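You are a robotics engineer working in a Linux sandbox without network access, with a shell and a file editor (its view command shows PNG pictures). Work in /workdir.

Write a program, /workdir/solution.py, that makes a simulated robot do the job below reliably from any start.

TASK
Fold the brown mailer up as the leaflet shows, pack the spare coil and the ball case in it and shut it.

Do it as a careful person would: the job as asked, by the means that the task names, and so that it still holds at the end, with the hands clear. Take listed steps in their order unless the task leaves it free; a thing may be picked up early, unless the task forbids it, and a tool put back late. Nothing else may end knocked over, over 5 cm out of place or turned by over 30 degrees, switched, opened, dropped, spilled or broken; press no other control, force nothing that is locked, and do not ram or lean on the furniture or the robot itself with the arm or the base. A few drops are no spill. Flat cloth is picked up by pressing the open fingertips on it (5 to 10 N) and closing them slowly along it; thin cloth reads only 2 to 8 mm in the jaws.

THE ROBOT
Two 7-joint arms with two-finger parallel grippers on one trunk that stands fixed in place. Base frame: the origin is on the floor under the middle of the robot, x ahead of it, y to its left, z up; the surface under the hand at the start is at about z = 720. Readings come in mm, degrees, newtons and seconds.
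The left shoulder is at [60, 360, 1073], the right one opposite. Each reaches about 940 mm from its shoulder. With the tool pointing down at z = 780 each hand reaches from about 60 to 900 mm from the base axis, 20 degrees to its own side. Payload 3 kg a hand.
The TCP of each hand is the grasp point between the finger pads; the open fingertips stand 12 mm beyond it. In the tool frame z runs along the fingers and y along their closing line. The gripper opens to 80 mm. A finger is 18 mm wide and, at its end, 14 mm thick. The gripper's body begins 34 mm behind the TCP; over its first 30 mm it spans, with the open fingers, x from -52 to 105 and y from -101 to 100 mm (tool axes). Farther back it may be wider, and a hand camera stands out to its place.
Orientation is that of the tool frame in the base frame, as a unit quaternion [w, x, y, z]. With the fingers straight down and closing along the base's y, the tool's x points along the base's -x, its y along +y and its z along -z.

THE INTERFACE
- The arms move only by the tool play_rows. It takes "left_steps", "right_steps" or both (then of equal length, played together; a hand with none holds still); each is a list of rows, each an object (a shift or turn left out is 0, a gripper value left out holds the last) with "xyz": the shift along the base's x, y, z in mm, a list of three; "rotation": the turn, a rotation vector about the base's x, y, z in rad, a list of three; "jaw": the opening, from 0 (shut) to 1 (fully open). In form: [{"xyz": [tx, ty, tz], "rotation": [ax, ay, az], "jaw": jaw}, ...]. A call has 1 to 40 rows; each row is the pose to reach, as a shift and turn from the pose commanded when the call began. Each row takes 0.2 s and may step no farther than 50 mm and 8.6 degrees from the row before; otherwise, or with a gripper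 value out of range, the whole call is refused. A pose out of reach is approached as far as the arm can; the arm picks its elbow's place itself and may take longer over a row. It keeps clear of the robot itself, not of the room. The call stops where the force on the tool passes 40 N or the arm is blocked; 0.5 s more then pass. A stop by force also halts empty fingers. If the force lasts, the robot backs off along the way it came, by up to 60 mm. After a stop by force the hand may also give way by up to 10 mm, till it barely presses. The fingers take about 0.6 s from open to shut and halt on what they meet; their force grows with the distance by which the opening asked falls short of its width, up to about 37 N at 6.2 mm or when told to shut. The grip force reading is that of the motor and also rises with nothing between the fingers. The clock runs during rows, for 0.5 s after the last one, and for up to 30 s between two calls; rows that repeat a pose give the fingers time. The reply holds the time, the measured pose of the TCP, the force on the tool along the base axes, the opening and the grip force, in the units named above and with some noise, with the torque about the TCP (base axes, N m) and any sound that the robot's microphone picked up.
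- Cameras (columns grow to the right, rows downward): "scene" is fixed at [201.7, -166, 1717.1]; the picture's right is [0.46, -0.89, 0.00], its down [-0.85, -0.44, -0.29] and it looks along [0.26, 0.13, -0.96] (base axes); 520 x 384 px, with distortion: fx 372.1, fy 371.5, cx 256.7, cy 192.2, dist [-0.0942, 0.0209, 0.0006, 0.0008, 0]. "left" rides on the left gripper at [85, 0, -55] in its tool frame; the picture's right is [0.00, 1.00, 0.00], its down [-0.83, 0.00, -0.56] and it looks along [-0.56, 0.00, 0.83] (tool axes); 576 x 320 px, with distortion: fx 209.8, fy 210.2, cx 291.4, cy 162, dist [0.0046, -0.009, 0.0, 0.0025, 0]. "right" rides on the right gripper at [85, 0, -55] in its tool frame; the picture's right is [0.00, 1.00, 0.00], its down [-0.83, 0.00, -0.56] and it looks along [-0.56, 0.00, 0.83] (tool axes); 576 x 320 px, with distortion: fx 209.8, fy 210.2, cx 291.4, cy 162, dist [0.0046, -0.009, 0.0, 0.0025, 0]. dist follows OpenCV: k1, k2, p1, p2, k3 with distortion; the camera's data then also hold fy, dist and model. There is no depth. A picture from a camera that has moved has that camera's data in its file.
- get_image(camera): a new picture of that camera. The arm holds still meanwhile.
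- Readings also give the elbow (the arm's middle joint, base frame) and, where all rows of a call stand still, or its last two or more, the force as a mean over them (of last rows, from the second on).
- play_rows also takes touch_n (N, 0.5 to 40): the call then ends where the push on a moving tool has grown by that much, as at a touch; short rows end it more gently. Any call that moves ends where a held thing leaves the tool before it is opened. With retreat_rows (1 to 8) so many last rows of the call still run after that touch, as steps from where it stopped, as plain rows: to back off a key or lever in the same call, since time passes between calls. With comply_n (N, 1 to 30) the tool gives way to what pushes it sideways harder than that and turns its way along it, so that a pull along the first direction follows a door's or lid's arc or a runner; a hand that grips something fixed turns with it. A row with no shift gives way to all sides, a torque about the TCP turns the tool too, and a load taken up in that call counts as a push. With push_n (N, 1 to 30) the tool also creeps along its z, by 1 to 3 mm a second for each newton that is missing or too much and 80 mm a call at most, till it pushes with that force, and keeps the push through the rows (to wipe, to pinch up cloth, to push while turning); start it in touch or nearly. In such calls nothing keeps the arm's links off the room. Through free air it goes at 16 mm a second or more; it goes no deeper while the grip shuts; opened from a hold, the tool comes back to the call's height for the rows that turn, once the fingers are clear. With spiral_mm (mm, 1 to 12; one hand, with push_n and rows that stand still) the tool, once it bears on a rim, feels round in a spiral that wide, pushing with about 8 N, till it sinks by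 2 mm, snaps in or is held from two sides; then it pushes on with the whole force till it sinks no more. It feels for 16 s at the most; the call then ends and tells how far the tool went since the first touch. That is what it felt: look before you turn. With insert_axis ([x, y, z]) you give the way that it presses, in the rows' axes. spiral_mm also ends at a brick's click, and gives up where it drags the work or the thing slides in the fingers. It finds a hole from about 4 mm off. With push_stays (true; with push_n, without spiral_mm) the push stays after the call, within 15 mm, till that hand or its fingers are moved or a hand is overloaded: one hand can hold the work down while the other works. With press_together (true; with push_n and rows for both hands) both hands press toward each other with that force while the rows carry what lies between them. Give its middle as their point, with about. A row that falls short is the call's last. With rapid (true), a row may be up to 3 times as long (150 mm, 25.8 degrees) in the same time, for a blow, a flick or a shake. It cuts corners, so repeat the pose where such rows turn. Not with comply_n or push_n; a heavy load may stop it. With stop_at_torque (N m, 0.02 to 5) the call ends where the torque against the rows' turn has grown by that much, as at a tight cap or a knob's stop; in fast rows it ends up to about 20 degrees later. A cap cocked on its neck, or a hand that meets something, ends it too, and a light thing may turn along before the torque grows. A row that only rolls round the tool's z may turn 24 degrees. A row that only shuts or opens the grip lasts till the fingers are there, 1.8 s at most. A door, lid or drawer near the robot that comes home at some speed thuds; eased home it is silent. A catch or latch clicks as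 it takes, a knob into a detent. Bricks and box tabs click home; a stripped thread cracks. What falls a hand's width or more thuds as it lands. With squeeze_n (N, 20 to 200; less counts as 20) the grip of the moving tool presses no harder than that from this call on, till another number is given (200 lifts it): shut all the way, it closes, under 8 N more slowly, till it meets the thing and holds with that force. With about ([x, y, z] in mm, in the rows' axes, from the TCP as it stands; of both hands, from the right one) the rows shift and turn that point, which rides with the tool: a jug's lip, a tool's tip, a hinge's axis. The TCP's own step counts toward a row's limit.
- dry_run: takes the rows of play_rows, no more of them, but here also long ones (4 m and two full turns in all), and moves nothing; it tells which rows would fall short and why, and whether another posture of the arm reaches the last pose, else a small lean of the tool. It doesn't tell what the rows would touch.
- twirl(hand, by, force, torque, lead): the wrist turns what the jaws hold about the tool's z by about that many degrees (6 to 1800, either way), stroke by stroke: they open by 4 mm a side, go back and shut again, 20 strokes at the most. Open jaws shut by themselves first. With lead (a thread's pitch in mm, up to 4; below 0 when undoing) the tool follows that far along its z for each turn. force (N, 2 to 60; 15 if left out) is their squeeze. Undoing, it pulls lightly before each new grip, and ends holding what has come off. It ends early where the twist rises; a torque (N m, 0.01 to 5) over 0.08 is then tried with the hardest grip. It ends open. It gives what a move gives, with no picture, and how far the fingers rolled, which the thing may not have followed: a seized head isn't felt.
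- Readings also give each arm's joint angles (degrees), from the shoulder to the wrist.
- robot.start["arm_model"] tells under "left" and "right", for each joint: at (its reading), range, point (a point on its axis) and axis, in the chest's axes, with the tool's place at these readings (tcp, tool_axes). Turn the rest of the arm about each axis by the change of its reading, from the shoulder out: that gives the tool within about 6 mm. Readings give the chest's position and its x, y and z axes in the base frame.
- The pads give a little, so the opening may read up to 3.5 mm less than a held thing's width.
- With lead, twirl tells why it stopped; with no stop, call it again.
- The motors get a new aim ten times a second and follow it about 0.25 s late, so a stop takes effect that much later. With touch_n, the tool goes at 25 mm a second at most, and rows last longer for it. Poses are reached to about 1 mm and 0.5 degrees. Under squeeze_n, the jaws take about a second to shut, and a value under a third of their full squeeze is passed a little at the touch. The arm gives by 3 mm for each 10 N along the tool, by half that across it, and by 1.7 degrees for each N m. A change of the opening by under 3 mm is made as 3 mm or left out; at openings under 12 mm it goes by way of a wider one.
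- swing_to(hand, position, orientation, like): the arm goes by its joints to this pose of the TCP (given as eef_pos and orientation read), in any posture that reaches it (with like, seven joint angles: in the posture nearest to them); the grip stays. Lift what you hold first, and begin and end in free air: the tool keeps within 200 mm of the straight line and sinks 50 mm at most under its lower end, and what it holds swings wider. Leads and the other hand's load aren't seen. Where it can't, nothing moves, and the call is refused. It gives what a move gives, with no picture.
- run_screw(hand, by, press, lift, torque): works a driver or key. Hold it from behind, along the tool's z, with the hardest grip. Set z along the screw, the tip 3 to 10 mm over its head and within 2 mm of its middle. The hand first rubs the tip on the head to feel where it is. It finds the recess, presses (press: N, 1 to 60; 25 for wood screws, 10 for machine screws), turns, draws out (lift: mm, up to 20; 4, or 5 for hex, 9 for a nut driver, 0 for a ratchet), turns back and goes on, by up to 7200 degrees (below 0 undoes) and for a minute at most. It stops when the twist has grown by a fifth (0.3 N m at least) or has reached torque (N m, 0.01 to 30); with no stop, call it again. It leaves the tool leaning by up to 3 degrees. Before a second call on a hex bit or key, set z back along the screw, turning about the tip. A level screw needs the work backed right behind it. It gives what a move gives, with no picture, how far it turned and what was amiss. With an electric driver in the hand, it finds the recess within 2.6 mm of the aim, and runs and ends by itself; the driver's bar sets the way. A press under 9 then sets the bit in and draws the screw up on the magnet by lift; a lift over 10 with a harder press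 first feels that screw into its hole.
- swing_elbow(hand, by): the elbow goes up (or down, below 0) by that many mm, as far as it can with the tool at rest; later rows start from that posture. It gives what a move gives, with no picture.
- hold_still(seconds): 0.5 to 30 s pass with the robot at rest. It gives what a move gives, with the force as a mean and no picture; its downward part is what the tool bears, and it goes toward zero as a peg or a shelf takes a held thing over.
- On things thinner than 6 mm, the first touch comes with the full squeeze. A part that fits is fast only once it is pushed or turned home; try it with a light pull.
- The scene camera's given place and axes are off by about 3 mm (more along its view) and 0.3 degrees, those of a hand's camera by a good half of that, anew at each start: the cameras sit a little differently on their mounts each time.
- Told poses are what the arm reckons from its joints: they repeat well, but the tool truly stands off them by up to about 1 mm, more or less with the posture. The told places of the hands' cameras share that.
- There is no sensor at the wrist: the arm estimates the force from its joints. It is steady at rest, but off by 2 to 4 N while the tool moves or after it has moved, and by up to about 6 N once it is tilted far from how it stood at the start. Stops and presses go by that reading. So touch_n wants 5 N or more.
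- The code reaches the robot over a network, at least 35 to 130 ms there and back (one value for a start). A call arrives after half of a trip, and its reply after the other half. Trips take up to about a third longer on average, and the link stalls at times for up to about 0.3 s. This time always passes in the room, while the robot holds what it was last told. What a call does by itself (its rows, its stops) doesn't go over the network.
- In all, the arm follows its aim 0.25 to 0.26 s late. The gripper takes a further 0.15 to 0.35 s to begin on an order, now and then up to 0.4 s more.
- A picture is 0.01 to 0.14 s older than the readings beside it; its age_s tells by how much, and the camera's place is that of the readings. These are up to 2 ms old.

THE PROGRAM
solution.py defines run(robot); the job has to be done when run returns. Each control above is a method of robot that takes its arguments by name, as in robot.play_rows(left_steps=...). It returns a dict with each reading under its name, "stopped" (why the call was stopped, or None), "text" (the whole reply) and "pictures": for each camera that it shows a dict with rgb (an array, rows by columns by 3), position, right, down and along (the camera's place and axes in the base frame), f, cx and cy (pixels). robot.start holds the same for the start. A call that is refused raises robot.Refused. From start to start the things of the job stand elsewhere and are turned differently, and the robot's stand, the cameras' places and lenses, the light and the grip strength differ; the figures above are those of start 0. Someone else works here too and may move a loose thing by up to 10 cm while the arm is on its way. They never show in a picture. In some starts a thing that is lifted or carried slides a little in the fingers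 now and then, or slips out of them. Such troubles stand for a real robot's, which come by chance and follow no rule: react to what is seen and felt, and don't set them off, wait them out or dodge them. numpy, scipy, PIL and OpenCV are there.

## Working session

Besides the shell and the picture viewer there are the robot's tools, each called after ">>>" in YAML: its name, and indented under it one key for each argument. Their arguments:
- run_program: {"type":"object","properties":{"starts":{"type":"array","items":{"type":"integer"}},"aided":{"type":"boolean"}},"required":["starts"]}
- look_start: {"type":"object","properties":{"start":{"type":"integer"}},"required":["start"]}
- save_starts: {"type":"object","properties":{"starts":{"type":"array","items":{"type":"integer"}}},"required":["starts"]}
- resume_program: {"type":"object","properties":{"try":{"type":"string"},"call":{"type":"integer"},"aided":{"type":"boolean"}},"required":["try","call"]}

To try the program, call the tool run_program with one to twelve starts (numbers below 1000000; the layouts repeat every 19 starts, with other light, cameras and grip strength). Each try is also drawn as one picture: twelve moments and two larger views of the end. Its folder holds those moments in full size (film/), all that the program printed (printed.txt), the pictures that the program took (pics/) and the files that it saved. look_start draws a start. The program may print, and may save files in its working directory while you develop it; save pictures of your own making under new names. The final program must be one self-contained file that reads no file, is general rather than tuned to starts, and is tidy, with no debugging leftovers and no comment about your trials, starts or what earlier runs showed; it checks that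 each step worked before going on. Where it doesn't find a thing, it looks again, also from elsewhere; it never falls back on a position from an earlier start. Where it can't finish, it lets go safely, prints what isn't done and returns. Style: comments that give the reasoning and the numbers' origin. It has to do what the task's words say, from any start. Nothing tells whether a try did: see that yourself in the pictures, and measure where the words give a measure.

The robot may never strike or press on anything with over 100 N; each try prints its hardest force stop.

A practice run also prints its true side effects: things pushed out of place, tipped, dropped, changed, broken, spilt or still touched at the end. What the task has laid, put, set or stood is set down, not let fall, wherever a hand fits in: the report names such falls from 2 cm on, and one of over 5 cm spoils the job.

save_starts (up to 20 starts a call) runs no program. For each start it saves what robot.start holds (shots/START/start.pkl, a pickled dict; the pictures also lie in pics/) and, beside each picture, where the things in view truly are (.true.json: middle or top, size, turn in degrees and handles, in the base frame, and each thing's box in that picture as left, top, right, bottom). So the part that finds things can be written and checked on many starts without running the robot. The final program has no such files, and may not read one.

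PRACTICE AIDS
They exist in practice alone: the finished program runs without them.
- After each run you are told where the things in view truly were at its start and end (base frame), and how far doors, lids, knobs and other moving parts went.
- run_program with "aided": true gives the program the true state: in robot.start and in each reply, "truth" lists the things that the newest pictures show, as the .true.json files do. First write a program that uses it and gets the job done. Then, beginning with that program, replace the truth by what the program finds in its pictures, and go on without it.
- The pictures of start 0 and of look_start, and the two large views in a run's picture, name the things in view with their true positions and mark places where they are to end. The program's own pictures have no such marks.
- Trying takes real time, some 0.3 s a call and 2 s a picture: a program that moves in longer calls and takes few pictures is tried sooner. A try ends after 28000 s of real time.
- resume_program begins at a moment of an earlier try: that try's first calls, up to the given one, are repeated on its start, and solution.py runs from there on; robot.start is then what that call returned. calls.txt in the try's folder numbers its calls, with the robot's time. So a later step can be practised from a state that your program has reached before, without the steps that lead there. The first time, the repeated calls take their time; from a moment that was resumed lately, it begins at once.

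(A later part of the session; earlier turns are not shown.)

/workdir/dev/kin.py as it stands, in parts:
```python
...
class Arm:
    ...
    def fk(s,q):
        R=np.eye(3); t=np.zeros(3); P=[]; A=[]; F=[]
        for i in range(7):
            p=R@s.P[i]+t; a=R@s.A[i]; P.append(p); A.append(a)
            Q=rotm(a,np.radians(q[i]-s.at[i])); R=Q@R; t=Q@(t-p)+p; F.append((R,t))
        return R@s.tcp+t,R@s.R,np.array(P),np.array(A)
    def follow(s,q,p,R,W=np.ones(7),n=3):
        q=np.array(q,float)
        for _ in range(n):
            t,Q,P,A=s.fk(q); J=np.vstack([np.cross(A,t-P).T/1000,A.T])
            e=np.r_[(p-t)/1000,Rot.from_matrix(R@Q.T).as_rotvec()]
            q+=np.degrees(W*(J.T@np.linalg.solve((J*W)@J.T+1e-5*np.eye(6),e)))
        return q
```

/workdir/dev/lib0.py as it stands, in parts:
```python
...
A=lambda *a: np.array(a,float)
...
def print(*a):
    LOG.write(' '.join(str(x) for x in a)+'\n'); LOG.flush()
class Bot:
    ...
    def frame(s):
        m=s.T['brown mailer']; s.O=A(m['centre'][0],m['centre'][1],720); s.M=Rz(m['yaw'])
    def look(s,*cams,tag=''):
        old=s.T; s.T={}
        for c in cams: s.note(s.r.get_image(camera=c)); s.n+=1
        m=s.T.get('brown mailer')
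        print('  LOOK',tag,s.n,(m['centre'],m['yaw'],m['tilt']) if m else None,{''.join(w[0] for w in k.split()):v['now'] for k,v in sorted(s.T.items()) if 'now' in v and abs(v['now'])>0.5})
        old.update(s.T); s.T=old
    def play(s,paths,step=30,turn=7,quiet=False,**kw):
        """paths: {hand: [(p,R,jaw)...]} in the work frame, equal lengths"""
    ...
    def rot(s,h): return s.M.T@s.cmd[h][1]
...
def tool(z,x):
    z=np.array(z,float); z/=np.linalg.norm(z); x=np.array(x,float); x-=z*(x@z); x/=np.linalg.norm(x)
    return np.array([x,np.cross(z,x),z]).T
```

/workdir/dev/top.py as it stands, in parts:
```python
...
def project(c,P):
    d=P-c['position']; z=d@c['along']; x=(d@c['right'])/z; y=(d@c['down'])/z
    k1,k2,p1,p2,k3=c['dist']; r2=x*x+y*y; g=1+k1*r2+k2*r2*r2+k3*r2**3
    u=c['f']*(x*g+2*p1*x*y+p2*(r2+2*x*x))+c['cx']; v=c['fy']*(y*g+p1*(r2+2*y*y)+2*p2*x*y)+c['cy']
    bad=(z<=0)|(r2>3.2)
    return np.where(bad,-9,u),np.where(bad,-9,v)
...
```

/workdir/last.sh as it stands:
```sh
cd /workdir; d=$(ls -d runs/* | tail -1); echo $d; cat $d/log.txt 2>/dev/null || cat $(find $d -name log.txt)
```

>>> resume_program:
  try: "017_start2"
  call: 9
  aided: true

```text
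start 2: the program ran to its end; ended at 221 s after 34 calls; force stops 1, the hardest at 40 N; side effects: spares back is still touched; picture: runs/018_start2/film.png
truly, at the start (base frame, mm): brown mailer middle [567.0, -53.0, 721.0], turned 11.0 degrees; spare coil middle [656.0, 315.0, 729.0], turned -148.0 degrees; brown mailer inside top [566.0, -49.0, 723.0], turned 11.0 degrees; ball case middle [467.0, -215.0, 729.0], turned 171.0 degrees; brown mailer tuck flap middle [523.0, 185.0, 721.0], turned to -0.0 degrees (shut 90.0, open 0.0); brown mailer lid middle [537.0, 109.0, 721.0], turned to -0.0 degrees (shut 90.0, open 0.0); brown mailer right lid wing middle [634.0, 127.0, 721.0], turned to 0.0 degrees (shut 90.0, open 0.0); brown mailer left lid wing middle [439.0, 91.0, 721.0], turned to 0.0 degrees (shut 90.0, open 0.0); brown mailer back wall middle [552.0, 29.0, 721.0], turned to -0.0 degrees (shut 90.0, open 0.0); brown mailer left front ear middle [476.0, -153.0, 721.0], turned to -0.0 degrees (shut 90.0, open 0.0); brown mailer right back ear middle [658.0, 47.0, 721.0], turned to 0.0 degrees (shut 90.0, open 0.0); brown mailer front wall middle [582.0, -134.0, 721.0], turned to 0.0 degrees (shut 90.0, open 0.0); brown mailer left back ear middle [446.0, 8.0, 721.0], turned to 0.0 degrees (shut 90.0, open 0.0); brown mailer left outer wall middle [450.0, -74.0, 721.0], turned to -0.0 degrees (shut 90.0, open 0.0); brown mailer left wall top middle [417.0, -81.0, 721.0], turned to 0.0 degrees (shut 90.0, open 0.0); brown mailer right front ear middle [688.0, -113.0, 721.0], turned to -0.0 degrees (shut 90.0, open 0.0)
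truly, at the end (base frame, mm): brown mailer middle [572.0, -49.0, 722.0], turned 13.0 degrees; spare coil middle [656.0, 315.0, 729.0], turned -148.0 degrees; brown mailer inside top [571.0, -45.0, 723.0], turned 13.0 degrees; ball case middle [467.0, -215.0, 729.0], turned 171.0 degrees; brown mailer back wall middle [554.0, 32.0, 721.0], turned to 0.1 degrees (shut 90.0, open 0.0); brown mailer front wall middle [585.0, -107.0, 751.0], turned to 76.4 degrees (shut 90.0, open 0.0); brown mailer left back ear middle [449.0, 7.0, 722.0], turned to 0.2 degrees (shut 90.0, open 0.0); brown mailer lid middle [536.0, 112.0, 722.0], turned to 0.2 degrees (shut 90.0, open 0.0); brown mailer right front ear middle [690.0, -83.0, 750.0], turned to 0.0 degrees (shut 90.0, open 0.0); brown mailer left lid wing middle [439.0, 90.0, 722.0], turned to 0.0 degrees (shut 90.0, open 0.0); brown mailer left outer wall middle [456.0, -75.0, 722.0], turned to 0.3 degrees (shut 90.0, open 0.0); brown mailer right back ear middle [659.0, 54.0, 722.0], turned to 0.1 degrees (shut 90.0, open 0.0); brown mailer left front ear middle [479.0, -130.0, 750.0], turned to -0.0 degrees (shut 90.0, open 0.0); brown mailer left wall top middle [423.0, -82.0, 722.0], turned to -0.0 degrees (shut 90.0, open 0.0); brown mailer right lid wing middle [633.0, 133.0, 722.0], turned to -0.0 degrees (shut 90.0, open 0.0); brown mailer right outer wall middle [688.0, -23.0, 722.0], turned to 0.1 degrees (shut 90.0, open 0.0)
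truly, parts that move: brown mailer tuck flap turns from 90 (shut) to 0 (open) degrees: -0 at the start, -0 to -0 on the way, -0 at the end; brown mailer lid turns from 90 (shut) to 0 (open) degrees: -0 at the start, -0.1 to 0.5 on the way, 0.2 at the end; brown mailer right lid wing turns from 90 (shut) to 0 (open) degrees: 0 at the start, 0 to 0 on the way, -0 at the end; brown mailer left lid wing turns from 90 (shut) to 0 (open) degrees: 0 at the start, 0 to 0 on the way, 0 at the end; brown mailer back wall turns from 90 (shut) to 0 (open) degrees: -0 at the start, -0 to 1.8 on the way, 0.1 at the end; brown mailer left front ear turns from 90 (shut) to 0 (open) degrees: -0 at the start, -0 to -0 on the way, -0 at the end; brown mailer right back ear turns from 90 (shut) to 0 (open) degrees: 0 at the start, 0 to 0.1 on the way, 0.1 at the end; brown mailer front wall turns from 90 (shut) to 0 (open) degrees: 0 at the start, 0 to 129.5 on the way, 76.4 at the end
```

```bash
cd /workdir && ./last.sh
```

```text
runs/018_start2
1 l [-27.2  74.1  18.3] err [-2.2 -0.9 -1.7] F [ 1.2 -0.5  0.3] w 6.0 E [ 330  298 1245] stopped in row 8 (left hand): the force on the tool passed its limit at 40 N (the readings are from after the stop) 
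2 l [-26.1  73.8  17.7] err [-1.1 -1.2  4.7] F [-4.2 -0.3 12.2] w 0.0 E [ 330  299 1245]  
  LOOK 0 4 ([571.0, -49.0, 723.0], 12.0, 2) {'bw': 1.7, 'fw': 129.0}
  LOOK rel 6 ([571.0, -49.0, 722.0], 12.0, 0) {'fw': 65.2}
  LOOK 5 8 ([571.0, -49.0, 722.0], 12.0, 0) {'fw': 127.7}
  LOOK rel 10 ([571.0, -49.0, 722.0], 12.0, 0) {'fw': 74.3}
  LOOK 10 12 ([571.0, -49.0, 721.0], 12.0, 0) {'fw': 128.9}
  LOOK rel 14 ([571.0, -49.0, 722.0], 12.0, 0) {'fw': 76.2}
  LOOK 20 16 ([571.0, -49.0, 721.0], 12.0, 0) {'fw': 129.1}
  LOOK rel 18 ([572.0, -49.0, 722.0], 12.0, 0) {'fw': 76.3}
  LOOK 30 20 ([572.0, -49.0, 721.0], 12.0, 0) {'fw': 128.9}
  LOOK rel 22 ([572.0, -49.0, 722.0], 12.0, 0) {'fw': 76.3}
  LOOK 60 24 ([572.0, -49.0, 722.0], 13.0, 0) {'fw': 129.1}
  LOOK rel 26 ([572.0, -49.0, 722.0], 13.0, 0) {'fw': 76.4}
  LOOK free 27 ([572.0, -49.0, 722.0], 13.0, 0) {'fw': 76.4}
```

```bash
cd /workdir && cat dev/top.py dev/kin.py; ls runs/002*/pics runs/003*/pics | head -50
```

```text
import pickle, numpy as np, cv2, sys
def project(c,P):
    d=P-c['position']; z=d@c['along']; x=(d@c['right'])/z; y=(d@c['down'])/z
    k1,k2,p1,p2,k3=c['dist']; r2=x*x+y*y; g=1+k1*r2+k2*r2*r2+k3*r2**3
    u=c['f']*(x*g+2*p1*x*y+p2*(r2+2*x*x))+c['cx']; v=c['fy']*(y*g+p1*(r2+2*y*y)+2*p2*x*y)+c['cy']
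    bad=(z<=0)|(r2>3.2)
    return np.where(bad,-9,u),np.where(bad,-9,v)
if __name__=='__main__':
    xs=np.arange(1250,50,-4.); ys=np.arange(900,-800,-4.)
    X,Y=np.meshgrid(xs,ys,indexing='ij'); P=np.stack([X,Y,X*0+720],-1)
    ims=[]
    for i in range(19):
        d=pickle.load(open(f'shots/{i}/start.pkl','rb')); c=d['scene'] if 'scene' in d else d['pictures']['scene']
        u,v=project(c,P); im=cv2.remap(c['rgb'],u.astype('f4'),v.astype('f4'),cv2.INTER_LINEAR)
        for x in range(200,1250,200): cv2.line(im,(0,int((1250-x)/4)),(len(ys),int((1250-x)/4)),(255,255,0),1); cv2.putText(im,str(x),(0,int((1250-x)/4)),0,.4,(255,0,0))
        for y in range(-600,900,300): cv2.line(im,(int((900-y)/4),0),(int((900-y)/4),len(xs)),(255,255,0),1); cv2.putText(im,str(y),(int((900-y)/4),10),0,.4,(255,0,0))
        cv2.putText(im,str(i),(5,30),0,.8,(0,255,255),2); ims.append(im)
        print(i,c['position'],d['left_eef_pos'],d['right_eef_pos'],d['right_elbow'],d['chest position'])
    ims.append(ims[0]*0)
    cv2.imwrite('a.png',np.vstack([np.hstack(ims[r*4:r*4+4]) for r in range(5)])[...,::-1])
import numpy as np
from scipy.spatial.transform import Rotation as Rot
def rotm(a,t):
    K=np.array([[0,-a[2],a[1]],[a[2],0,-a[0]],[-a[1],a[0],0]]); return np.eye(3)+np.sin(t)*K+(1-np.cos(t))*K@K
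class Arm:
    def __init__(s,start,h):
        m=start['arm_model'][h]; c=np.array(start['chest position'])
        s.at=np.array(m['at']); s.P=np.array(m['point'])+c; s.A=np.array(m['axis']); s.A/=np.linalg.norm(s.A,axis=1)[:,None]
        s.tcp=np.array(m['tcp'])+c; s.R=np.array(m['tool_axes']).T; s.lim=np.array(m['range'])
    def fk(s,q):
        R=np.eye(3); t=np.zeros(3); P=[]; A=[]; F=[]
        for i in range(7):
            p=R@s.P[i]+t; a=R@s.A[i]; P.append(p); A.append(a)
            Q=rotm(a,np.radians(q[i]-s.at[i])); R=Q@R; t=Q@(t-p)+p; F.append((R,t))
        return R@s.tcp+t,R@s.R,np.array(P),np.array(A)
    def follow(s,q,p,R,W=np.ones(7),n=3):
        q=np.array(q,float)
        for _ in range(n):
            t,Q,P,A=s.fk(q); J=np.vstack([np.cross(A,t-P).T/1000,A.T])
            e=np.r_[(p-t)/1000,Rot.from_matrix(R@Q.T).as_rotvec()]
            q+=np.degrees(W*(J.T@np.linalg.solve((J*W)@J.T+1e-5*np.eye(6),e)))
        return q
runs/002_start0/pics:
000_left.json
000_left.png
000_right.json
000_right.png
000_scene.json
000_scene.png
002_left.json
002_left.png
004_left.json
004_left.png
006_left.json
006_left.png
008_left.json
008_left.png
012_right.json
012_right.png
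014_right.json
014_right.png
017_right.json
017_right.png
019_right.json
019_right.png
021_right.json
021_right.png
022_scene.json
022_scene.png

runs/003_start0/pics:
000_left.json
000_left.png
000_right.json
000_right.png
000_scene.json
000_scene.png
002_left.json
002_left.png
004_left.json
004_left.png
006_left.json
006_left.png
009_left.json
009_left.png
011_left.json
011_left.png
013_left.json
013_left.png
019_left.json
019_left.png
021_left.json
```

```bash
cd /workdir && cat > dev/rect.py <<'E'
import json,glob,sys,numpy as np,cv2
sys.path.insert(0,'dev')
from top import project
def load(f):
    c=json.load(open(f.replace('.png','.json')))
    c={k:(np.array(v) if isinstance(v,list) else v) for k,v in c.items()}
    c['rgb']=cv2.imread(f)[...,::-1].copy(); return c
def rect(c,O,yaw,box=(-240,240,-140,290),s=0.5,z=722.8):
    xs=np.arange(box[0],box[1],s); ys=np.arange(box[3],box[2],-s); X,Y=np.meshgrid(xs,ys)
    a=np.radians(yaw); P=np.stack([O[0]+X*np.cos(a)-Y*np.sin(a),O[1]+X*np.sin(a)+Y*np.cos(a),X*0+z],-1)
    u,v=project(c,P); return cv2.remap(c['rgb'],u.astype('f4'),v.astype('f4'),cv2.INTER_CUBIC)
E
python3 - <<'E'
import sys; sys.path.insert(0,'dev')
from rect import *
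for f in sorted(glob.glob('runs/00[23]*/pics/*_[lr]*.png')):
    c=load(f); print(f,c['position'].round(),c['along'].round(2))
E
```

```text
runs/002_start0/pics/000_left.png [ 485.  140. 1072.] [ 0.56 -0.   -0.83]
runs/002_start0/pics/000_right.png [ 446. -394. 1092.] [ 0.56 -0.   -0.83]
runs/002_start0/pics/002_left.png [ 604.   80. 1014.] [ 0.56  0.   -0.83]
runs/002_start0/pics/004_left.png [564.  80. 955.] [ 0.56 -0.   -0.83]
runs/002_start0/pics/006_left.png [ 605.  -10. 1015.] [ 0.56  0.   -0.83]
runs/002_start0/pics/008_left.png [564.  -9. 955.] [ 0.56 -0.   -0.83]
runs/002_start0/pics/012_right.png [ 566. -150.  955.] [ 0.56 -0.   -0.83]
runs/002_start0/pics/014_right.png [ 606. -151. 1015.] [ 0.56 -0.   -0.83]
runs/002_start0/pics/017_right.png [ 410.  -61. 1043.] [ 0.01 -0.   -1.  ]
runs/002_start0/pics/019_right.png [ 338. -141.  881.] [ 0.25  0.   -0.97]
runs/002_start0/pics/021_right.png [ 315. -201.  835.] [ 0.56 -0.   -0.83]
runs/003_start0/pics/000_left.png [ 485.  140. 1072.] [ 0.56 -0.   -0.83]
runs/003_start0/pics/000_right.png [ 446. -394. 1092.] [ 0.56 -0.   -0.83]
runs/003_start0/pics/002_left.png [ 691.  103. 1032.] [ 0.8  -0.1  -0.59]
runs/003_start0/pics/004_left.png [651. 103. 972.] [ 0.8  -0.1  -0.59]
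runs/003_start0/pics/006_left.png [ 692.    3. 1033.] [ 0.8  -0.1  -0.59]
runs/003_start0/pics/009_left.png [652.   3. 972.] [ 0.8  -0.1  -0.59]
runs/003_start0/pics/011_left.png [ 687.  -89. 1028.] [ 0.81 -0.09 -0.58]
runs/003_start0/pics/013_left.png [647. -88. 967.] [ 0.81 -0.1  -0.58]
runs/003_start0/pics/019_left.png [495. 233. 954.] [-0.   -1.    0.01]
runs/003_start0/pics/021_left.png [495. 233. 954.] [-0.   -1.    0.01]
runs/003_start0/pics/025_left.png [495. 233. 954.] [-0.   -1.    0.01]
runs/003_start0/pics/029_left.png [495. 233. 954.] [-0.   -1.    0.01]
runs/003_start0/pics/032_left.png [495. 233. 954.] [-0.   -1.    0.01]
runs/003_start0/pics/037_left.png [495. 233. 954.] [-0.   -1.    0.01]
```

```bash
cd /workdir && python3 - <<'E'
import sys; sys.path.insert(0,'dev')
from rect import *
c=load('runs/002_start0/pics/017_right.png')
im=rect(c,(381,-61),-98).copy()
for x in range(-200,201,50): cv2.line(im,(int((x+240)*2),0),(int((x+240)*2),8),(255,255,0)); cv2.putText(im,str(x),(int((x+240)*2)+2,20),0,.4,(255,255,0))
for y in range(-100,290,50): cv2.line(im,(0,int((290-y)*2)),(8,int((290-y)*2)),(255,255,0)); cv2.putText(im,str(y),(10,int((290-y)*2)),0,.4,(255,255,0))
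cv2.imwrite('a.png',im[...,::-1])
E
```

```text
(no output)
```

View /workdir/a.png

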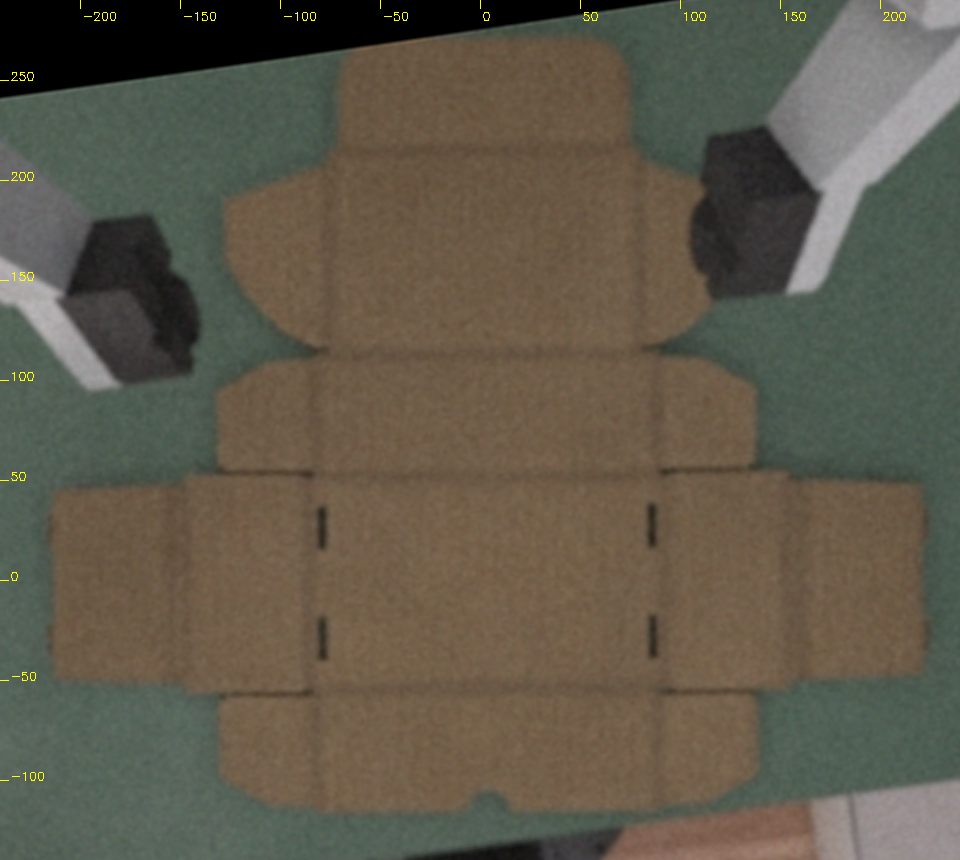

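```bash
cd /workdir && sed -n '25,40p' runs/018*/calls.txt; cat > dev/e1.py <<'E'
def run(robot):
    b=Bot(robot); b.frame()
    D=tool([0,0,-1],[0,-1,0])
    def ear(phi,r=38,z=30,side=1):
        t=np.radians(phi); e=A(np.cos(t),np.sin(t)); n=A(np.sin(t),-np.cos(t))*side
        c=A(85,-52.4-7)+r*e+1.4*n+A(16,9)*np.clip(n*4,-1,1)
        return (A(c[0],c[1],z+12),D)
    b.play({'right':[([60,-120,45],D),([125,-95,42],D)]},step=15,quiet=True)
    b.play({'right':[ear(x) for x in range(10,91,10)]},step=8); b.look('right')
    for a in (120,140,160,175):
        b.play({'right':[ear(x,33) for x in (a-15,a-10,a-5,a)]},step=8); b.look('right')
    robot.hold_still(seconds=8); b.look('right')
    b.play({'right':[ear(x,36) for x in range(170,60,-10)]},step=8); b.look('right',tag='rel')
    b.play({'right':[([130,-30,90],D),([50,-20,90],D),([50,-20,42],D)]},step=15,quiet=True)
    b.play({'right':[ear(x,side=-1) for x in range(90,-1,-10)]},step=8); b.look('right')
    for a in (-20,-40,-60,-90):
        b.play({'right':[ear(x,side=-1) for x in (a+10,a)]},step=8); b.look('right')
E
cat dev/lib0.py dev/e1.py > solution.py
```

```text
25 64.1 s get_image
26 68.9 s play_rows
27 68.9 s get_image
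28 89.5 s hold_still
29 92.7 s play_rows
30 92.8 s get_image
31 97.5 s play_rows
32 97.6 s get_image
33 128.2 s hold_still
34 131.4 s play_rows
35 131.5 s get_image
36 136.2 s play_rows
37 136.3 s get_image
38 166.9 s hold_still
39 197.5 s hold_still
40 200.7 s play_rows
```

>>> resume_program:
  try: "018_start2"
  call: 23
  aided: true

```text
start 2: the program ran to its end; ended at 96 s after 26 calls; force stops 3, the hardest at 46 N; side effects: none; picture: runs/019_start2/film.png
truly, at the start (base frame, mm): brown mailer middle [567.0, -53.0, 721.0], turned 11.0 degrees; spare coil middle [656.0, 315.0, 729.0], turned -148.0 degrees; brown mailer inside top [566.0, -49.0, 723.0], turned 11.0 degrees; ball case middle [467.0, -215.0, 729.0], turned 171.0 degrees; brown mailer tuck flap middle [523.0, 185.0, 721.0], turned to -0.0 degrees (shut 90.0, open 0.0); brown mailer lid middle [537.0, 109.0, 721.0], turned to -0.0 degrees (shut 90.0, open 0.0); brown mailer right lid wing middle [634.0, 127.0, 721.0], turned to 0.0 degrees (shut 90.0, open 0.0); brown mailer left lid wing middle [439.0, 91.0, 721.0], turned to 0.0 degrees (shut 90.0, open 0.0); brown mailer back wall middle [552.0, 29.0, 721.0], turned to -0.0 degrees (shut 90.0, open 0.0); brown mailer left front ear middle [476.0, -153.0, 721.0], turned to -0.0 degrees (shut 90.0, open 0.0); brown mailer right back ear middle [658.0, 47.0, 721.0], turned to 0.0 degrees (shut 90.0, open 0.0); brown mailer front wall middle [582.0, -134.0, 721.0], turned to 0.0 degrees (shut 90.0, open 0.0); brown mailer left back ear middle [446.0, 8.0, 721.0], turned to 0.0 degrees (shut 90.0, open 0.0); brown mailer left outer wall middle [450.0, -74.0, 721.0], turned to -0.0 degrees (shut 90.0, open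 0.0); brown mailer left wall top middle [417.0, -81.0, 721.0], turned to 0.0 degrees (shut 90.0, open 0.0); brown mailer right front ear middle [688.0, -113.0, 721.0], turned to -0.0 degrees (shut 90.0, open 0.0)
truly, at the end (base frame, mm): brown mailer middle [553.0, -43.0, 722.0], turned 22.0 degrees; spare coil middle [656.0, 315.0, 729.0], turned -148.0 degrees; brown mailer inside top [551.0, -40.0, 723.0], turned 22.0 degrees; brown mailer back wall middle [522.0, 34.0, 722.0], turned to -0.2 degrees (shut 90.0, open 0.0); brown mailer right front ear middle [678.0, -66.0, 746.0], turned to 5.9 degrees (shut 90.0, open 0.0); brown mailer lid middle [491.0, 109.0, 722.0], turned to 0.1 degrees (shut 90.0, open 0.0); brown mailer left back ear middle [422.0, -8.0, 722.0], turned to 1.1 degrees (shut 90.0, open 0.0); brown mailer front wall middle [579.0, -109.0, 746.0], turned to 53.1 degrees (shut 90.0, open 0.0); brown mailer right back ear middle [622.0, 73.0, 722.0], turned to 1.1 degrees (shut 90.0, open 0.0); brown mailer right outer wall middle [663.0, 1.0, 722.0], turned to 0.4 degrees (shut 90.0, open 0.0); brown mailer left outer wall middle [443.0, -88.0, 722.0], turned to -0.0 degrees (shut 90.0, open 0.0); brown mailer left lid wing middle [399.0, 72.0, 722.0], turned to 1.2 degrees (shut 90.0, open 0.0); brown mailer right wall top middle [695.0, 14.0, 722.0], turned to 0.3 degrees (shut 90.0, open 0.0); brown mailer right lid wing middle [583.0, 147.0, 722.0], turned to 1.1 degrees (shut 90.0, open 0.0); brown mailer right inner wall middle [725.0, 27.0, 723.0], turned to 1.0 degrees (shut 90.0, open 0.0); brown mailer left wall top middle [411.0, -101.0, 722.0], turned to 0.9 degrees (shut 90.0, open 0.0)
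truly, parts that move: brown mailer tuck flap turns from 90 (shut) to 0 (open) degrees: -0 at the start, -0 to -0 on the way, 0 at the end; brown mailer lid turns from 90 (shut) to 0 (open) degrees: -0 at the start, -0.1 to 0.5 on the way, 0.1 at the end; brown mailer right lid wing turns from 90 (shut) to 0 (open) degrees: 0 at the start, 0 to 3.2 on the way, 1.1 at the end; brown mailer left lid wing turns from 90 (shut) to 0 (open) degrees: 0 at the start, 0 to 2.3 on the way, 1.2 at the end; brown mailer back wall turns from 90 (shut) to 0 (open) degrees: -0 at the start, -0.8 to 2 on the way, -0.2 at the end; brown mailer left front ear turns from 90 (shut) to 0 (open) degrees: -0 at the start, -1.3 to -0 on the way, -1.3 at the end; brown mailer right back ear turns from 90 (shut) to 0 (open) degrees: 0 at the start, 0 to 6.5 on the way, 1.1 at the end; brown mailer front wall turns from 90 (shut) to 0 (open) degrees: 0 at the start, 0 to 129 on the way, 53.1 at the end
```

```bash
cd /workdir && ./last.sh
```

```text
runs/019_start2
2 r [114.  -32.   50.2] err [ 11.6 -10.6   8.2] F [ 26.8 -15.9   8. ] w 0.0 E [ 338 -258 1210]  
  LOOK  3 ([563.0, -49.0, 728.0], 11.0, 3) {'bw': 2.0, 'fw': 104.8, 'lbe': 2.8, 'llw': 2.3, 'low': 2.5, 'rfe': 39.4, 'riw': 1.2, 'row': -10.4, 'rwt': 6.6}
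4 r [102.4 -24.4  47.4] err [16.6 -3.3  5.4] F [-1.4  3.   0.4] w 0.0 E [ 335 -259 1215] stopped in row 5 (right hand): the force on the tool passed its limit at 46 N (the readings are from after the stop) 
  LOOK  5 ([529.0, -23.0, 721.0], 13.0, 0) {'fw': 80.5, 'lbe': 1.2, 'lfe': -1.3, 'llw': 1.2, 'rfe': 18.6, 'riw': 1.0}
6 r [ 78.3 -29.9  45.1] err [ 1.7 -1.8  3.1] F [1.4 2.2 5.3] w 0.0 E [ 327 -262 1232]  
  LOOK  7 ([506.0, -23.0, 722.0], 14.0, 0) {'fw': 70.2, 'lbe': 1.2, 'lfe': -1.3, 'llw': 1.2, 'rbe': 1.1, 'rfe': 12.7, 'riw': 1.0, 'rlw': 0.8, 'row': 0.9}
8 r [ 71.8 -39.1  43.9] err [ 1.4 -1.3  1.9] F [-0.6  1.9  1. ] w 0.0 E [ 327 -267 1236]  
  LOOK  9 ([502.0, -21.0, 722.0], 13.0, 0) {'fw': 65.2, 'lbe': 1.2, 'lfe': -1.3, 'llw': 1.2, 'rbe': 1.1, 'rfe': 12.5, 'riw': 1.0, 'rlw': 0.8, 'row': 0.6}
10 r [ 59.2 -47.9  43.5] err [ 1.4 -1.7  1.5] F [-0.6  1.2  0.3] w 0.0 E [ 322 -272 1246]  
  LOOK  11 ([502.0, -21.0, 722.0], 13.0, 0) {'fw': 65.2, 'lbe': 1.2, 'lfe': -1.3, 'llw': 1.2, 'rbe': 1.1, 'rfe': 12.5, 'riw': 1.0, 'rlw': 0.8, 'row': 0.6}
  LOOK  12 ([502.0, -21.0, 722.0], 13.0, 0) {'fw': 65.2, 'lbe': 1.2, 'lfe': -1.3, 'llw': 1.2, 'rbe': 1.1, 'rfe': 12.5, 'riw': 1.0, 'rlw': 0.8, 'row': 0.6}
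13 r [115.4 -36.6  43.2] err [ 0.8 -1.5  1.2] F [-2.3  0.3  0.2] w 0.0 E [ 341 -260 1205]  
  LOOK rel 14 ([501.0, -19.0, 722.0], 14.0, 0) {'fw': 66.8, 'lbe': 1.2, 'lfe': -1.3, 'llw': 1.2, 'rbe': 1.1, 'rfe': 16.7, 'riw': 1.0, 'rlw': 0.8}
16 r [ 61.6 -28.7  61.1] err [-61.4  20.3  19.1] F [-0.7  0.1  2.6] w 0.0 E [ 316 -267 1252] stopped in row 2 (right hand): the force on the tool passed its limit at 46 N (the readings are from after the stop) 
  LOOK  17 ([501.0, -22.0, 722.0], 20.0, 0) {'fw': 52.1, 'lbe': 1.2, 'lfe': -1.3, 'llw': 1.2, 'rbe': 1.1, 'rfe': 6.3, 'riw': 1.0, 'rlw': 1.2}
18 r [135.6 -62.2  42. ] err [-1.5 -0.1  0. ] F [-1.1  2.2  2.4] w 0.0 E [ 350 -270 1190]  
  LOOK  19 ([556.0, -52.0, 723.0], 34.0, 2) {'bw': -0.7, 'fw': 31.4, 'lbe': 1.2, 'llw': 1.2, 'rbe': 1.1, 'rfe': -2.6, 'riw': 1.0, 'rlw': 1.2}
20 r [129.8 -73.2  41.4] err [-1.2  0.6 -0.6] F [-1.   1.9 -0.1] w 0.0 E [ 349 -277 1198]  
  LOOK  21 ([554.0, -51.0, 724.0], 29.0, 3) {'bw': -0.8, 'fw': 31.3, 'lbe': 1.2, 'llw': 1.2, 'rbe': 1.1, 'rfe': -2.5, 'riw': 1.0, 'rlw': 1.2}
22 r [120.4 -82.5  41.5] err [-0.8  0.1 -0.5] F [0.1 1.3 1.1] w 0.0 E [ 347 -281 1208]  
  LOOK  23 ([553.0, -43.0, 722.0], 22.0, 0) {'fw': 52.1, 'lbe': 1.1, 'llw': 1.2, 'lwt': 0.9, 'rbe': 1.1, 'rfe': 5.9, 'riw': 1.0, 'rlw': 1.1}
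24 r [101.4 -97.6  41.8] err [-1.  -0.2 -0.2] F [-0.6  2.1  1.1] w 0.0 E [ 342 -291 1222]  
  LOOK  25 ([553.0, -43.0, 722.0], 22.0, 0) {'fw': 53.1, 'lbe': 1.1, 'llw': 1.2, 'lwt': 0.9, 'rbe': 1.1, 'rfe': 5.9, 'riw': 1.0, 'rlw': 1.1}
```

```bash
cd /workdir && python3 - <<'E'
import pickle,numpy as np
d=pickle.load(open('shots/2/start.pkl','rb'))
for h in('left','right'):
    m=d['arm_model'][h]; print(h,m['range'],m['at']); print(np.round(m['point'])); print(np.round(m['axis'],2).tolist(),m['tcp'])
E
cat > dev/e1.py <<'E'
def run(robot):
    b=Bot(robot); b.frame()
    Dl=tool([0,-.2,-1],[0,1,0])
    b.play({'left':[([-25,75,40],b.rot('left')),([-20,150,40],Dl),([-20,150,22],Dl)]},step=10,turn=3,quiet=True)
    b.play({'left':[([-20,150,11],Dl)]},step=2)
    def ear(phi,r=30,z=38,jaw=None):
        t=np.radians(phi); e=A(np.cos(t),np.sin(t),0)
        return (A(85,-52.4,z)+r*e,tool([0,0,-1],e),jaw)
    b.look('right'); b.frame()
    b.play({'right':[([60,-120,110],b.rot('right')),ear(0,z=110,jaw=50),ear(0)]},step=15,quiet=True)
    b.play({'right':[ear(0,jaw=0)]*2},squeeze_n=20); b.look('right')
    for a in (-15,-30,-45,-60,0,45,90,120,135,145):
        a0=np.degrees(np.arctan2(*b.rot('right')[1::-1,0]))
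        r=b.play({'right':[ear(x) for x in np.linspace(a0,a,int(abs(a-a0)/7)+2)[1:]]}); b.look('right',tag=(a,b.last['right_torque'][2],b.last['right_joint angles'][6]))
        if r['stopped'] and a>0: break
E
cat dev/lib0.py dev/e1.py > solution.py
```

```text
left [[-164.0, 164.0], [-99.0, 99.0], [-164.0, 164.0], [6.0, 174.0], [-164.0, 164.0], [-33.0, 179.0], [-209.0, 119.0]] [14.46, 1.22, 5.2, 132.37, -0.15, 46.4, 19.72]
[[ 60. 360.   0.]
 [ 60. 360.   0.]
 [ 66. 358. 316.]
 [144. 331. 314.]
 [460. 218. 109.]
 [460. 218. 109.]
 [542. 188.   2.]]
[[0.0, 0.0, -1.0], [0.25, 0.97, 0.0], [-0.02, 0.01, -1.0], [0.34, 0.94, -0.0], [-0.68, 0.24, 0.69], [0.34, 0.94, -0.0], [-0.0, 0.0, 1.0]] [542.4, 187.7, -97.8]
right [[-164.0, 164.0], [-99.0, 99.0], [-164.0, 164.0], [6.0, 174.0], [-164.0, 164.0], [-33.0, 179.0], [-209.0, 119.0]] [7.5, -7.16, 5.65, 137.01, 0.96, 50.16, 12.56]
[[  60. -360.    0.]
 [  60. -360.    0.]
 [  21. -365.  314.]
 [ 101. -346.  324.]
 [ 440. -270.  141.]
 [ 440. -270.  141.]
 [ 526. -251.   34.]]
[[0.0, 0.0, 1.0], [-0.13, 0.99, 0.0], [-0.12, -0.02, 0.99], [-0.23, 0.97, -0.01], [0.75, 0.17, -0.64], [-0.22, 0.98, 0.0], [-0.0, 0.0, -1.0]] [525.4, -250.7, -66.2]
```

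>>> resume_program:
  try: "018_start2"
  call: 23
  aided: true

```text
start 2: the program ran to its end; ended at 89 s after 26 calls; force stops 0; side effects: spares right front ear is still touched; spares lid is still touched; picture: runs/020_start2/film.png
truly, at the start (base frame, mm): brown mailer middle [567.0, -53.0, 721.0], turned 11.0 degrees; spare coil middle [656.0, 315.0, 729.0], turned -148.0 degrees; brown mailer inside top [566.0, -49.0, 723.0], turned 11.0 degrees; ball case middle [467.0, -215.0, 729.0], turned 171.0 degrees; brown mailer tuck flap middle [523.0, 185.0, 721.0], turned to -0.0 degrees (shut 90.0, open 0.0); brown mailer lid middle [537.0, 109.0, 721.0], turned to -0.0 degrees (shut 90.0, open 0.0); brown mailer right lid wing middle [634.0, 127.0, 721.0], turned to 0.0 degrees (shut 90.0, open 0.0); brown mailer left lid wing middle [439.0, 91.0, 721.0], turned to 0.0 degrees (shut 90.0, open 0.0); brown mailer back wall middle [552.0, 29.0, 721.0], turned to -0.0 degrees (shut 90.0, open 0.0); brown mailer left front ear middle [476.0, -153.0, 721.0], turned to -0.0 degrees (shut 90.0, open 0.0); brown mailer right back ear middle [658.0, 47.0, 721.0], turned to 0.0 degrees (shut 90.0, open 0.0); brown mailer front wall middle [582.0, -134.0, 721.0], turned to 0.0 degrees (shut 90.0, open 0.0); brown mailer left back ear middle [446.0, 8.0, 721.0], turned to 0.0 degrees (shut 90.0, open 0.0); brown mailer left outer wall middle [450.0, -74.0, 721.0], turned to -0.0 degrees (shut 90.0, open 0.0); brown mailer left wall top middle [417.0, -81.0, 721.0], turned to 0.0 degrees (shut 90.0, open 0.0); brown mailer right front ear middle [688.0, -113.0, 721.0], turned to -0.0 degrees (shut 90.0, open 0.0)
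truly, at the end (base frame, mm): brown mailer middle [564.0, -17.0, 722.0], turned 14.0 degrees; spare coil middle [656.0, 315.0, 729.0], turned -148.0 degrees; brown mailer inside top [563.0, -13.0, 724.0], turned 14.0 degrees; brown mailer right front ear middle [657.0, -23.0, 751.0], turned to 79.4 degrees (shut 90.0, open 0.0); brown mailer back wall middle [544.0, 64.0, 722.0], turned to 0.6 degrees (shut 90.0, open 0.0); brown mailer right outer wall middle [679.0, 11.0, 722.0], turned to -0.0 degrees (shut 90.0, open 0.0); brown mailer lid middle [524.0, 143.0, 721.0], turned to 0.2 degrees (shut 90.0, open 0.0); brown mailer right wall top middle [712.0, 19.0, 722.0], turned to 0.0 degrees (shut 90.0, open 0.0); brown mailer front wall middle [576.0, -67.0, 753.0], turned to 91.9 degrees (shut 90.0, open 0.0); brown mailer left lid wing middle [428.0, 119.0, 722.0], turned to 0.5 degrees (shut 90.0, open 0.0); brown mailer left back ear middle [439.0, 37.0, 722.0], turned to 0.2 degrees (shut 90.0, open 0.0); brown mailer right inner wall middle [744.0, 27.0, 722.0], turned to 0.0 degrees (shut 90.0, open 0.0); brown mailer right back ear middle [649.0, 88.0, 722.0], turned to 0.2 degrees (shut 90.0, open 0.0); brown mailer right lid wing middle [621.0, 167.0, 722.0], turned to 0.2 degrees (shut 90.0, open 0.0); brown mailer tuck flap middle [506.0, 218.0, 722.0], turned to 0.0 degrees (shut 90.0, open 0.0); brown mailer left outer wall middle [448.0, -45.0, 722.0], turned to 0.1 degrees (shut 90.0, open 0.0)
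truly, parts that move: brown mailer tuck flap turns from 90 (shut) to 0 (open) degrees: -0 at the start, -0 to -0 on the way, 0 at the end; brown mailer lid turns from 90 (shut) to 0 (open) degrees: -0 at the start, -0 to 0.3 on the way, 0.2 at the end; brown mailer right lid wing turns from 90 (shut) to 0 (open) degrees: 0 at the start, 0 to 0.2 on the way, 0.2 at the end; brown mailer left lid wing turns from 90 (shut) to 0 (open) degrees: 0 at the start, 0 to 0.5 on the way, 0.5 at the end; brown mailer back wall turns from 90 (shut) to 0 (open) degrees: -0 at the start, -0 to 0.6 on the way, 0.6 at the end; brown mailer left front ear turns from 90 (shut) to 0 (open) degrees: -0 at the start, -0 to -0 on the way, -0 at the end; brown mailer right back ear turns from 90 (shut) to 0 (open) degrees: 0 at the start, 0 to 0.2 on the way, 0.2 at the end; brown mailer front wall turns from 90 (shut) to 0 (open) degrees: 0 at the start, 0 to 128.8 on the way, 91.9 at the end
```

```bash
cd /workdir && ./last.sh
```

```text
runs/020_start2
2 l [-20.1 149.8  16.5] err [-0.1 -0.2  5.5] F [-4.7  6.2 24.8] w 0.0 E [ 294  272 1282]  
  LOOK  3 ([563.0, -16.0, 722.0], 14.0, 0) {'fw': 80.8}
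5 r [115.8 -53.2  37.8] err [ 0.8 -0.8 -0.2] F [ 0.  -0.7  0. ] w 2.9 E [ 359 -289 1183]  
  LOOK  6 ([564.0, -17.0, 722.0], 14.0, 0) {'fw': 90.4}
7 r [114.9 -60.8  37.9] err [ 0.9 -0.6 -0.1] F [ 1.2 -0.4 -0.7] w 2.9 E [ 357 -287 1188]  
  LOOK (-15, 0.05, -137.9) 8 ([564.0, -17.0, 722.0], 14.0, 0) {'fw': 90.3, 'rfe': -14.1}
9 r [111.8 -68.6  37.8] err [ 0.8 -1.2 -0.2] F [ 1.7 -0.4  1. ] w 2.9 E [ 352 -282 1196]  
  LOOK (-30, -0.02, -125.5) 10 ([564.0, -17.0, 722.0], 14.0, 0) {'fw': 90.1, 'rfe': -29.5}
11 r [107.1 -75.   37.8] err [ 0.9 -1.4 -0.2] F [ 1.5 -2.6  0.5] w 2.9 E [ 349 -279 1202]  
  LOOK (-45, 0.12, -112.2) 12 ([564.0, -17.0, 722.0], 14.0, 0) {'fw': 90.2, 'rfe': -44.6}
13 r [100.5 -79.7  37.9] err [ 0.5 -1.3 -0.1] F [ 0.4 -3.6 -0.5] w 2.9 E [ 343 -273 1209]  
  LOOK (-60, 0.14, -98.6) 14 ([564.0, -17.0, 722.0], 14.0, 0) {'fw': 90.6, 'rfe': -59.8}
15 r [115.7 -53.1  37.8] err [ 0.7 -0.7 -0.2] F [-0.1 -2.8  2.5] w 2.9 E [ 359 -288 1183]  
  LOOK (0, -0.04, -151.1) 16 ([564.0, -17.0, 722.0], 14.0, 0) {'fw': 90.4}
17 r [106.8 -31.8  38. ] err [ 0.6 -0.6  0. ] F [ 0.3 -0.3  0.3] w 2.9 E [ 364 -300 1176]  
  LOOK (45, -0.03, -190.1) 18 ([564.0, -17.0, 722.0], 14.0, 0) {'fw': 89.9, 'rfe': 45.3}
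19 r [ 90.6 -22.3  37.9] err [ 5.6  0.1 -0.1] F [-1.4 -0.4 -0.1] w 2.9 E [ 385 -392 1072]  ['right hand out of reach, approached as far as the arm can: row 6 (row 6: joint 7 at its end (1 is at the shoulder); short by 2.0 mm and 4.0 degrees)']
  LOOK (90, -0.05, -208.6) 20 ([563.0, -17.0, 722.0], 14.0, 1) {'fw': 91.9, 'rfe': 78.9}
21 r [ 90.4 -22.6  37.8] err [20.4  3.8 -0.2] F [-1.6  1.8  0.2] w 2.9 E [ 383 -400 1044]  ['right hand out of reach, approached as far as the arm can: row 1 (row 1: joint 7 at its end (1 is at the shoulder); short by 3.0 mm and 6.0 degrees)']
  LOOK (120, -0.14, -208.6) 22 ([564.0, -17.0, 722.0], 14.0, 1) {'bw': 0.6, 'fw': 91.9, 'rfe': 79.5}
23 r [ 90.4 -22.6  37.8] err [26.6  8.5 -0.2] F [-1.5  2.1  0.2] w 2.9 E [ 383 -400 1044]  ['right hand out of reach, approached as far as the arm can: row 1 (row 1: joint 7 at its end (1 is at the shoulder); short by 3.0 mm and 7.0 degrees)']
  LOOK (135, -0.15, -208.6) 24 ([564.0, -17.0, 722.0], 14.0, 1) {'bw': 0.6, 'fw': 91.9, 'rfe': 79.5}
25 r [ 90.5 -22.7  37.9] err [30.1 12.5 -0.1] F [-1.6  2.   0.1] w 2.9 E [ 383 -400 1044]  ['right hand out of reach, approached as far as the arm can: row 1 (row 1: joint 7 at its end (1 is at the shoulder); short by 3.0 mm and 7.0 degrees)']
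  LOOK (145, -0.14, -208.6) 26 ([564.0, -17.0, 722.0], 14.0, 1) {'bw': 0.6, 'fw': 91.9, 'rfe': 79.4}
```

```bash
cd /workdir && python3 - <<'E'
import pickle,numpy as np,sys,glob
sys.path.insert(0,'dev')
from kin import *
np.set_printoptions(precision=1,suppress=True,linewidth=160)
d=pickle.load(open('shots/2/start.pkl','rb'))
arm=Arm(d,'left')
rec=pickle.load(open(glob.glob('runs/018*/**/rec.pkl',recursive=True)[0],'rb'))
args,kw,cmd,q0,q1,st=rec[0]
q=np.array(q0['left']); print(q,q1['left'])
p0,R0=cmd['left']
for r in args['left_steps']:
    qn=arm.follow(q,p0+r['xyz'],Rot.from_rotvec(r['rotation']).as_matrix()@R0)
    mid=arm.fk((q+qn)/2)[0]-(arm.fk(q)[0]+arm.fk(qn)[0])/2
    print(np.array(r['xyz']),qn,mid); q=qn
E
head -30 runs/018*/printed.txt; ls runs/018*
```

```text
[ 13.1  47.   25.9 118.5  17.6   0.8 -68. ] [4.2, 45.0, 30.3, 126.2, 16.6, -2.1, -70.9]
[-0.2  0.1  6.2] [ 13.2  45.9  25.8 119.1  18.    1.1 -67.4] [ 0. -0.  0.]
[-0.4  0.3 12.5] [ 13.3  44.9  25.8 119.5  18.4   1.6 -66.8] [ 0. -0.  0.]
[-2.4 10.  12.5] [ 11.6  44.4  26.7 121.1  18.3   1.  -67.7] [ 0.  0. -0.]
[-4.5 19.8 12.5] [  9.8  44.   27.6 122.6  18.3   0.4 -68.6] [ 0.  0. -0.]
[-6.6 29.6 12.5] [  8.   43.6  28.5 124.   18.1  -0.2 -69.5] [ 0.  0. -0.]
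[-8.7 39.4 12.5] [  6.2  43.2  29.4 125.5  18.   -0.7 -70.3] [ 0.  0. -0.]
[-10.7  49.2  12.5] [  4.4  42.9  30.3 126.9  17.8  -1.2 -71.1] [ 0.  0. -0.]
[-10.7  49.2   2.5] [  4.7  44.5  29.9 126.2  17.6  -2.  -71.5] [ 0. -0.  0.]
calls.txt
film
film.png
log.txt
pics
printed.txt
rec.pkl
solution.py
```

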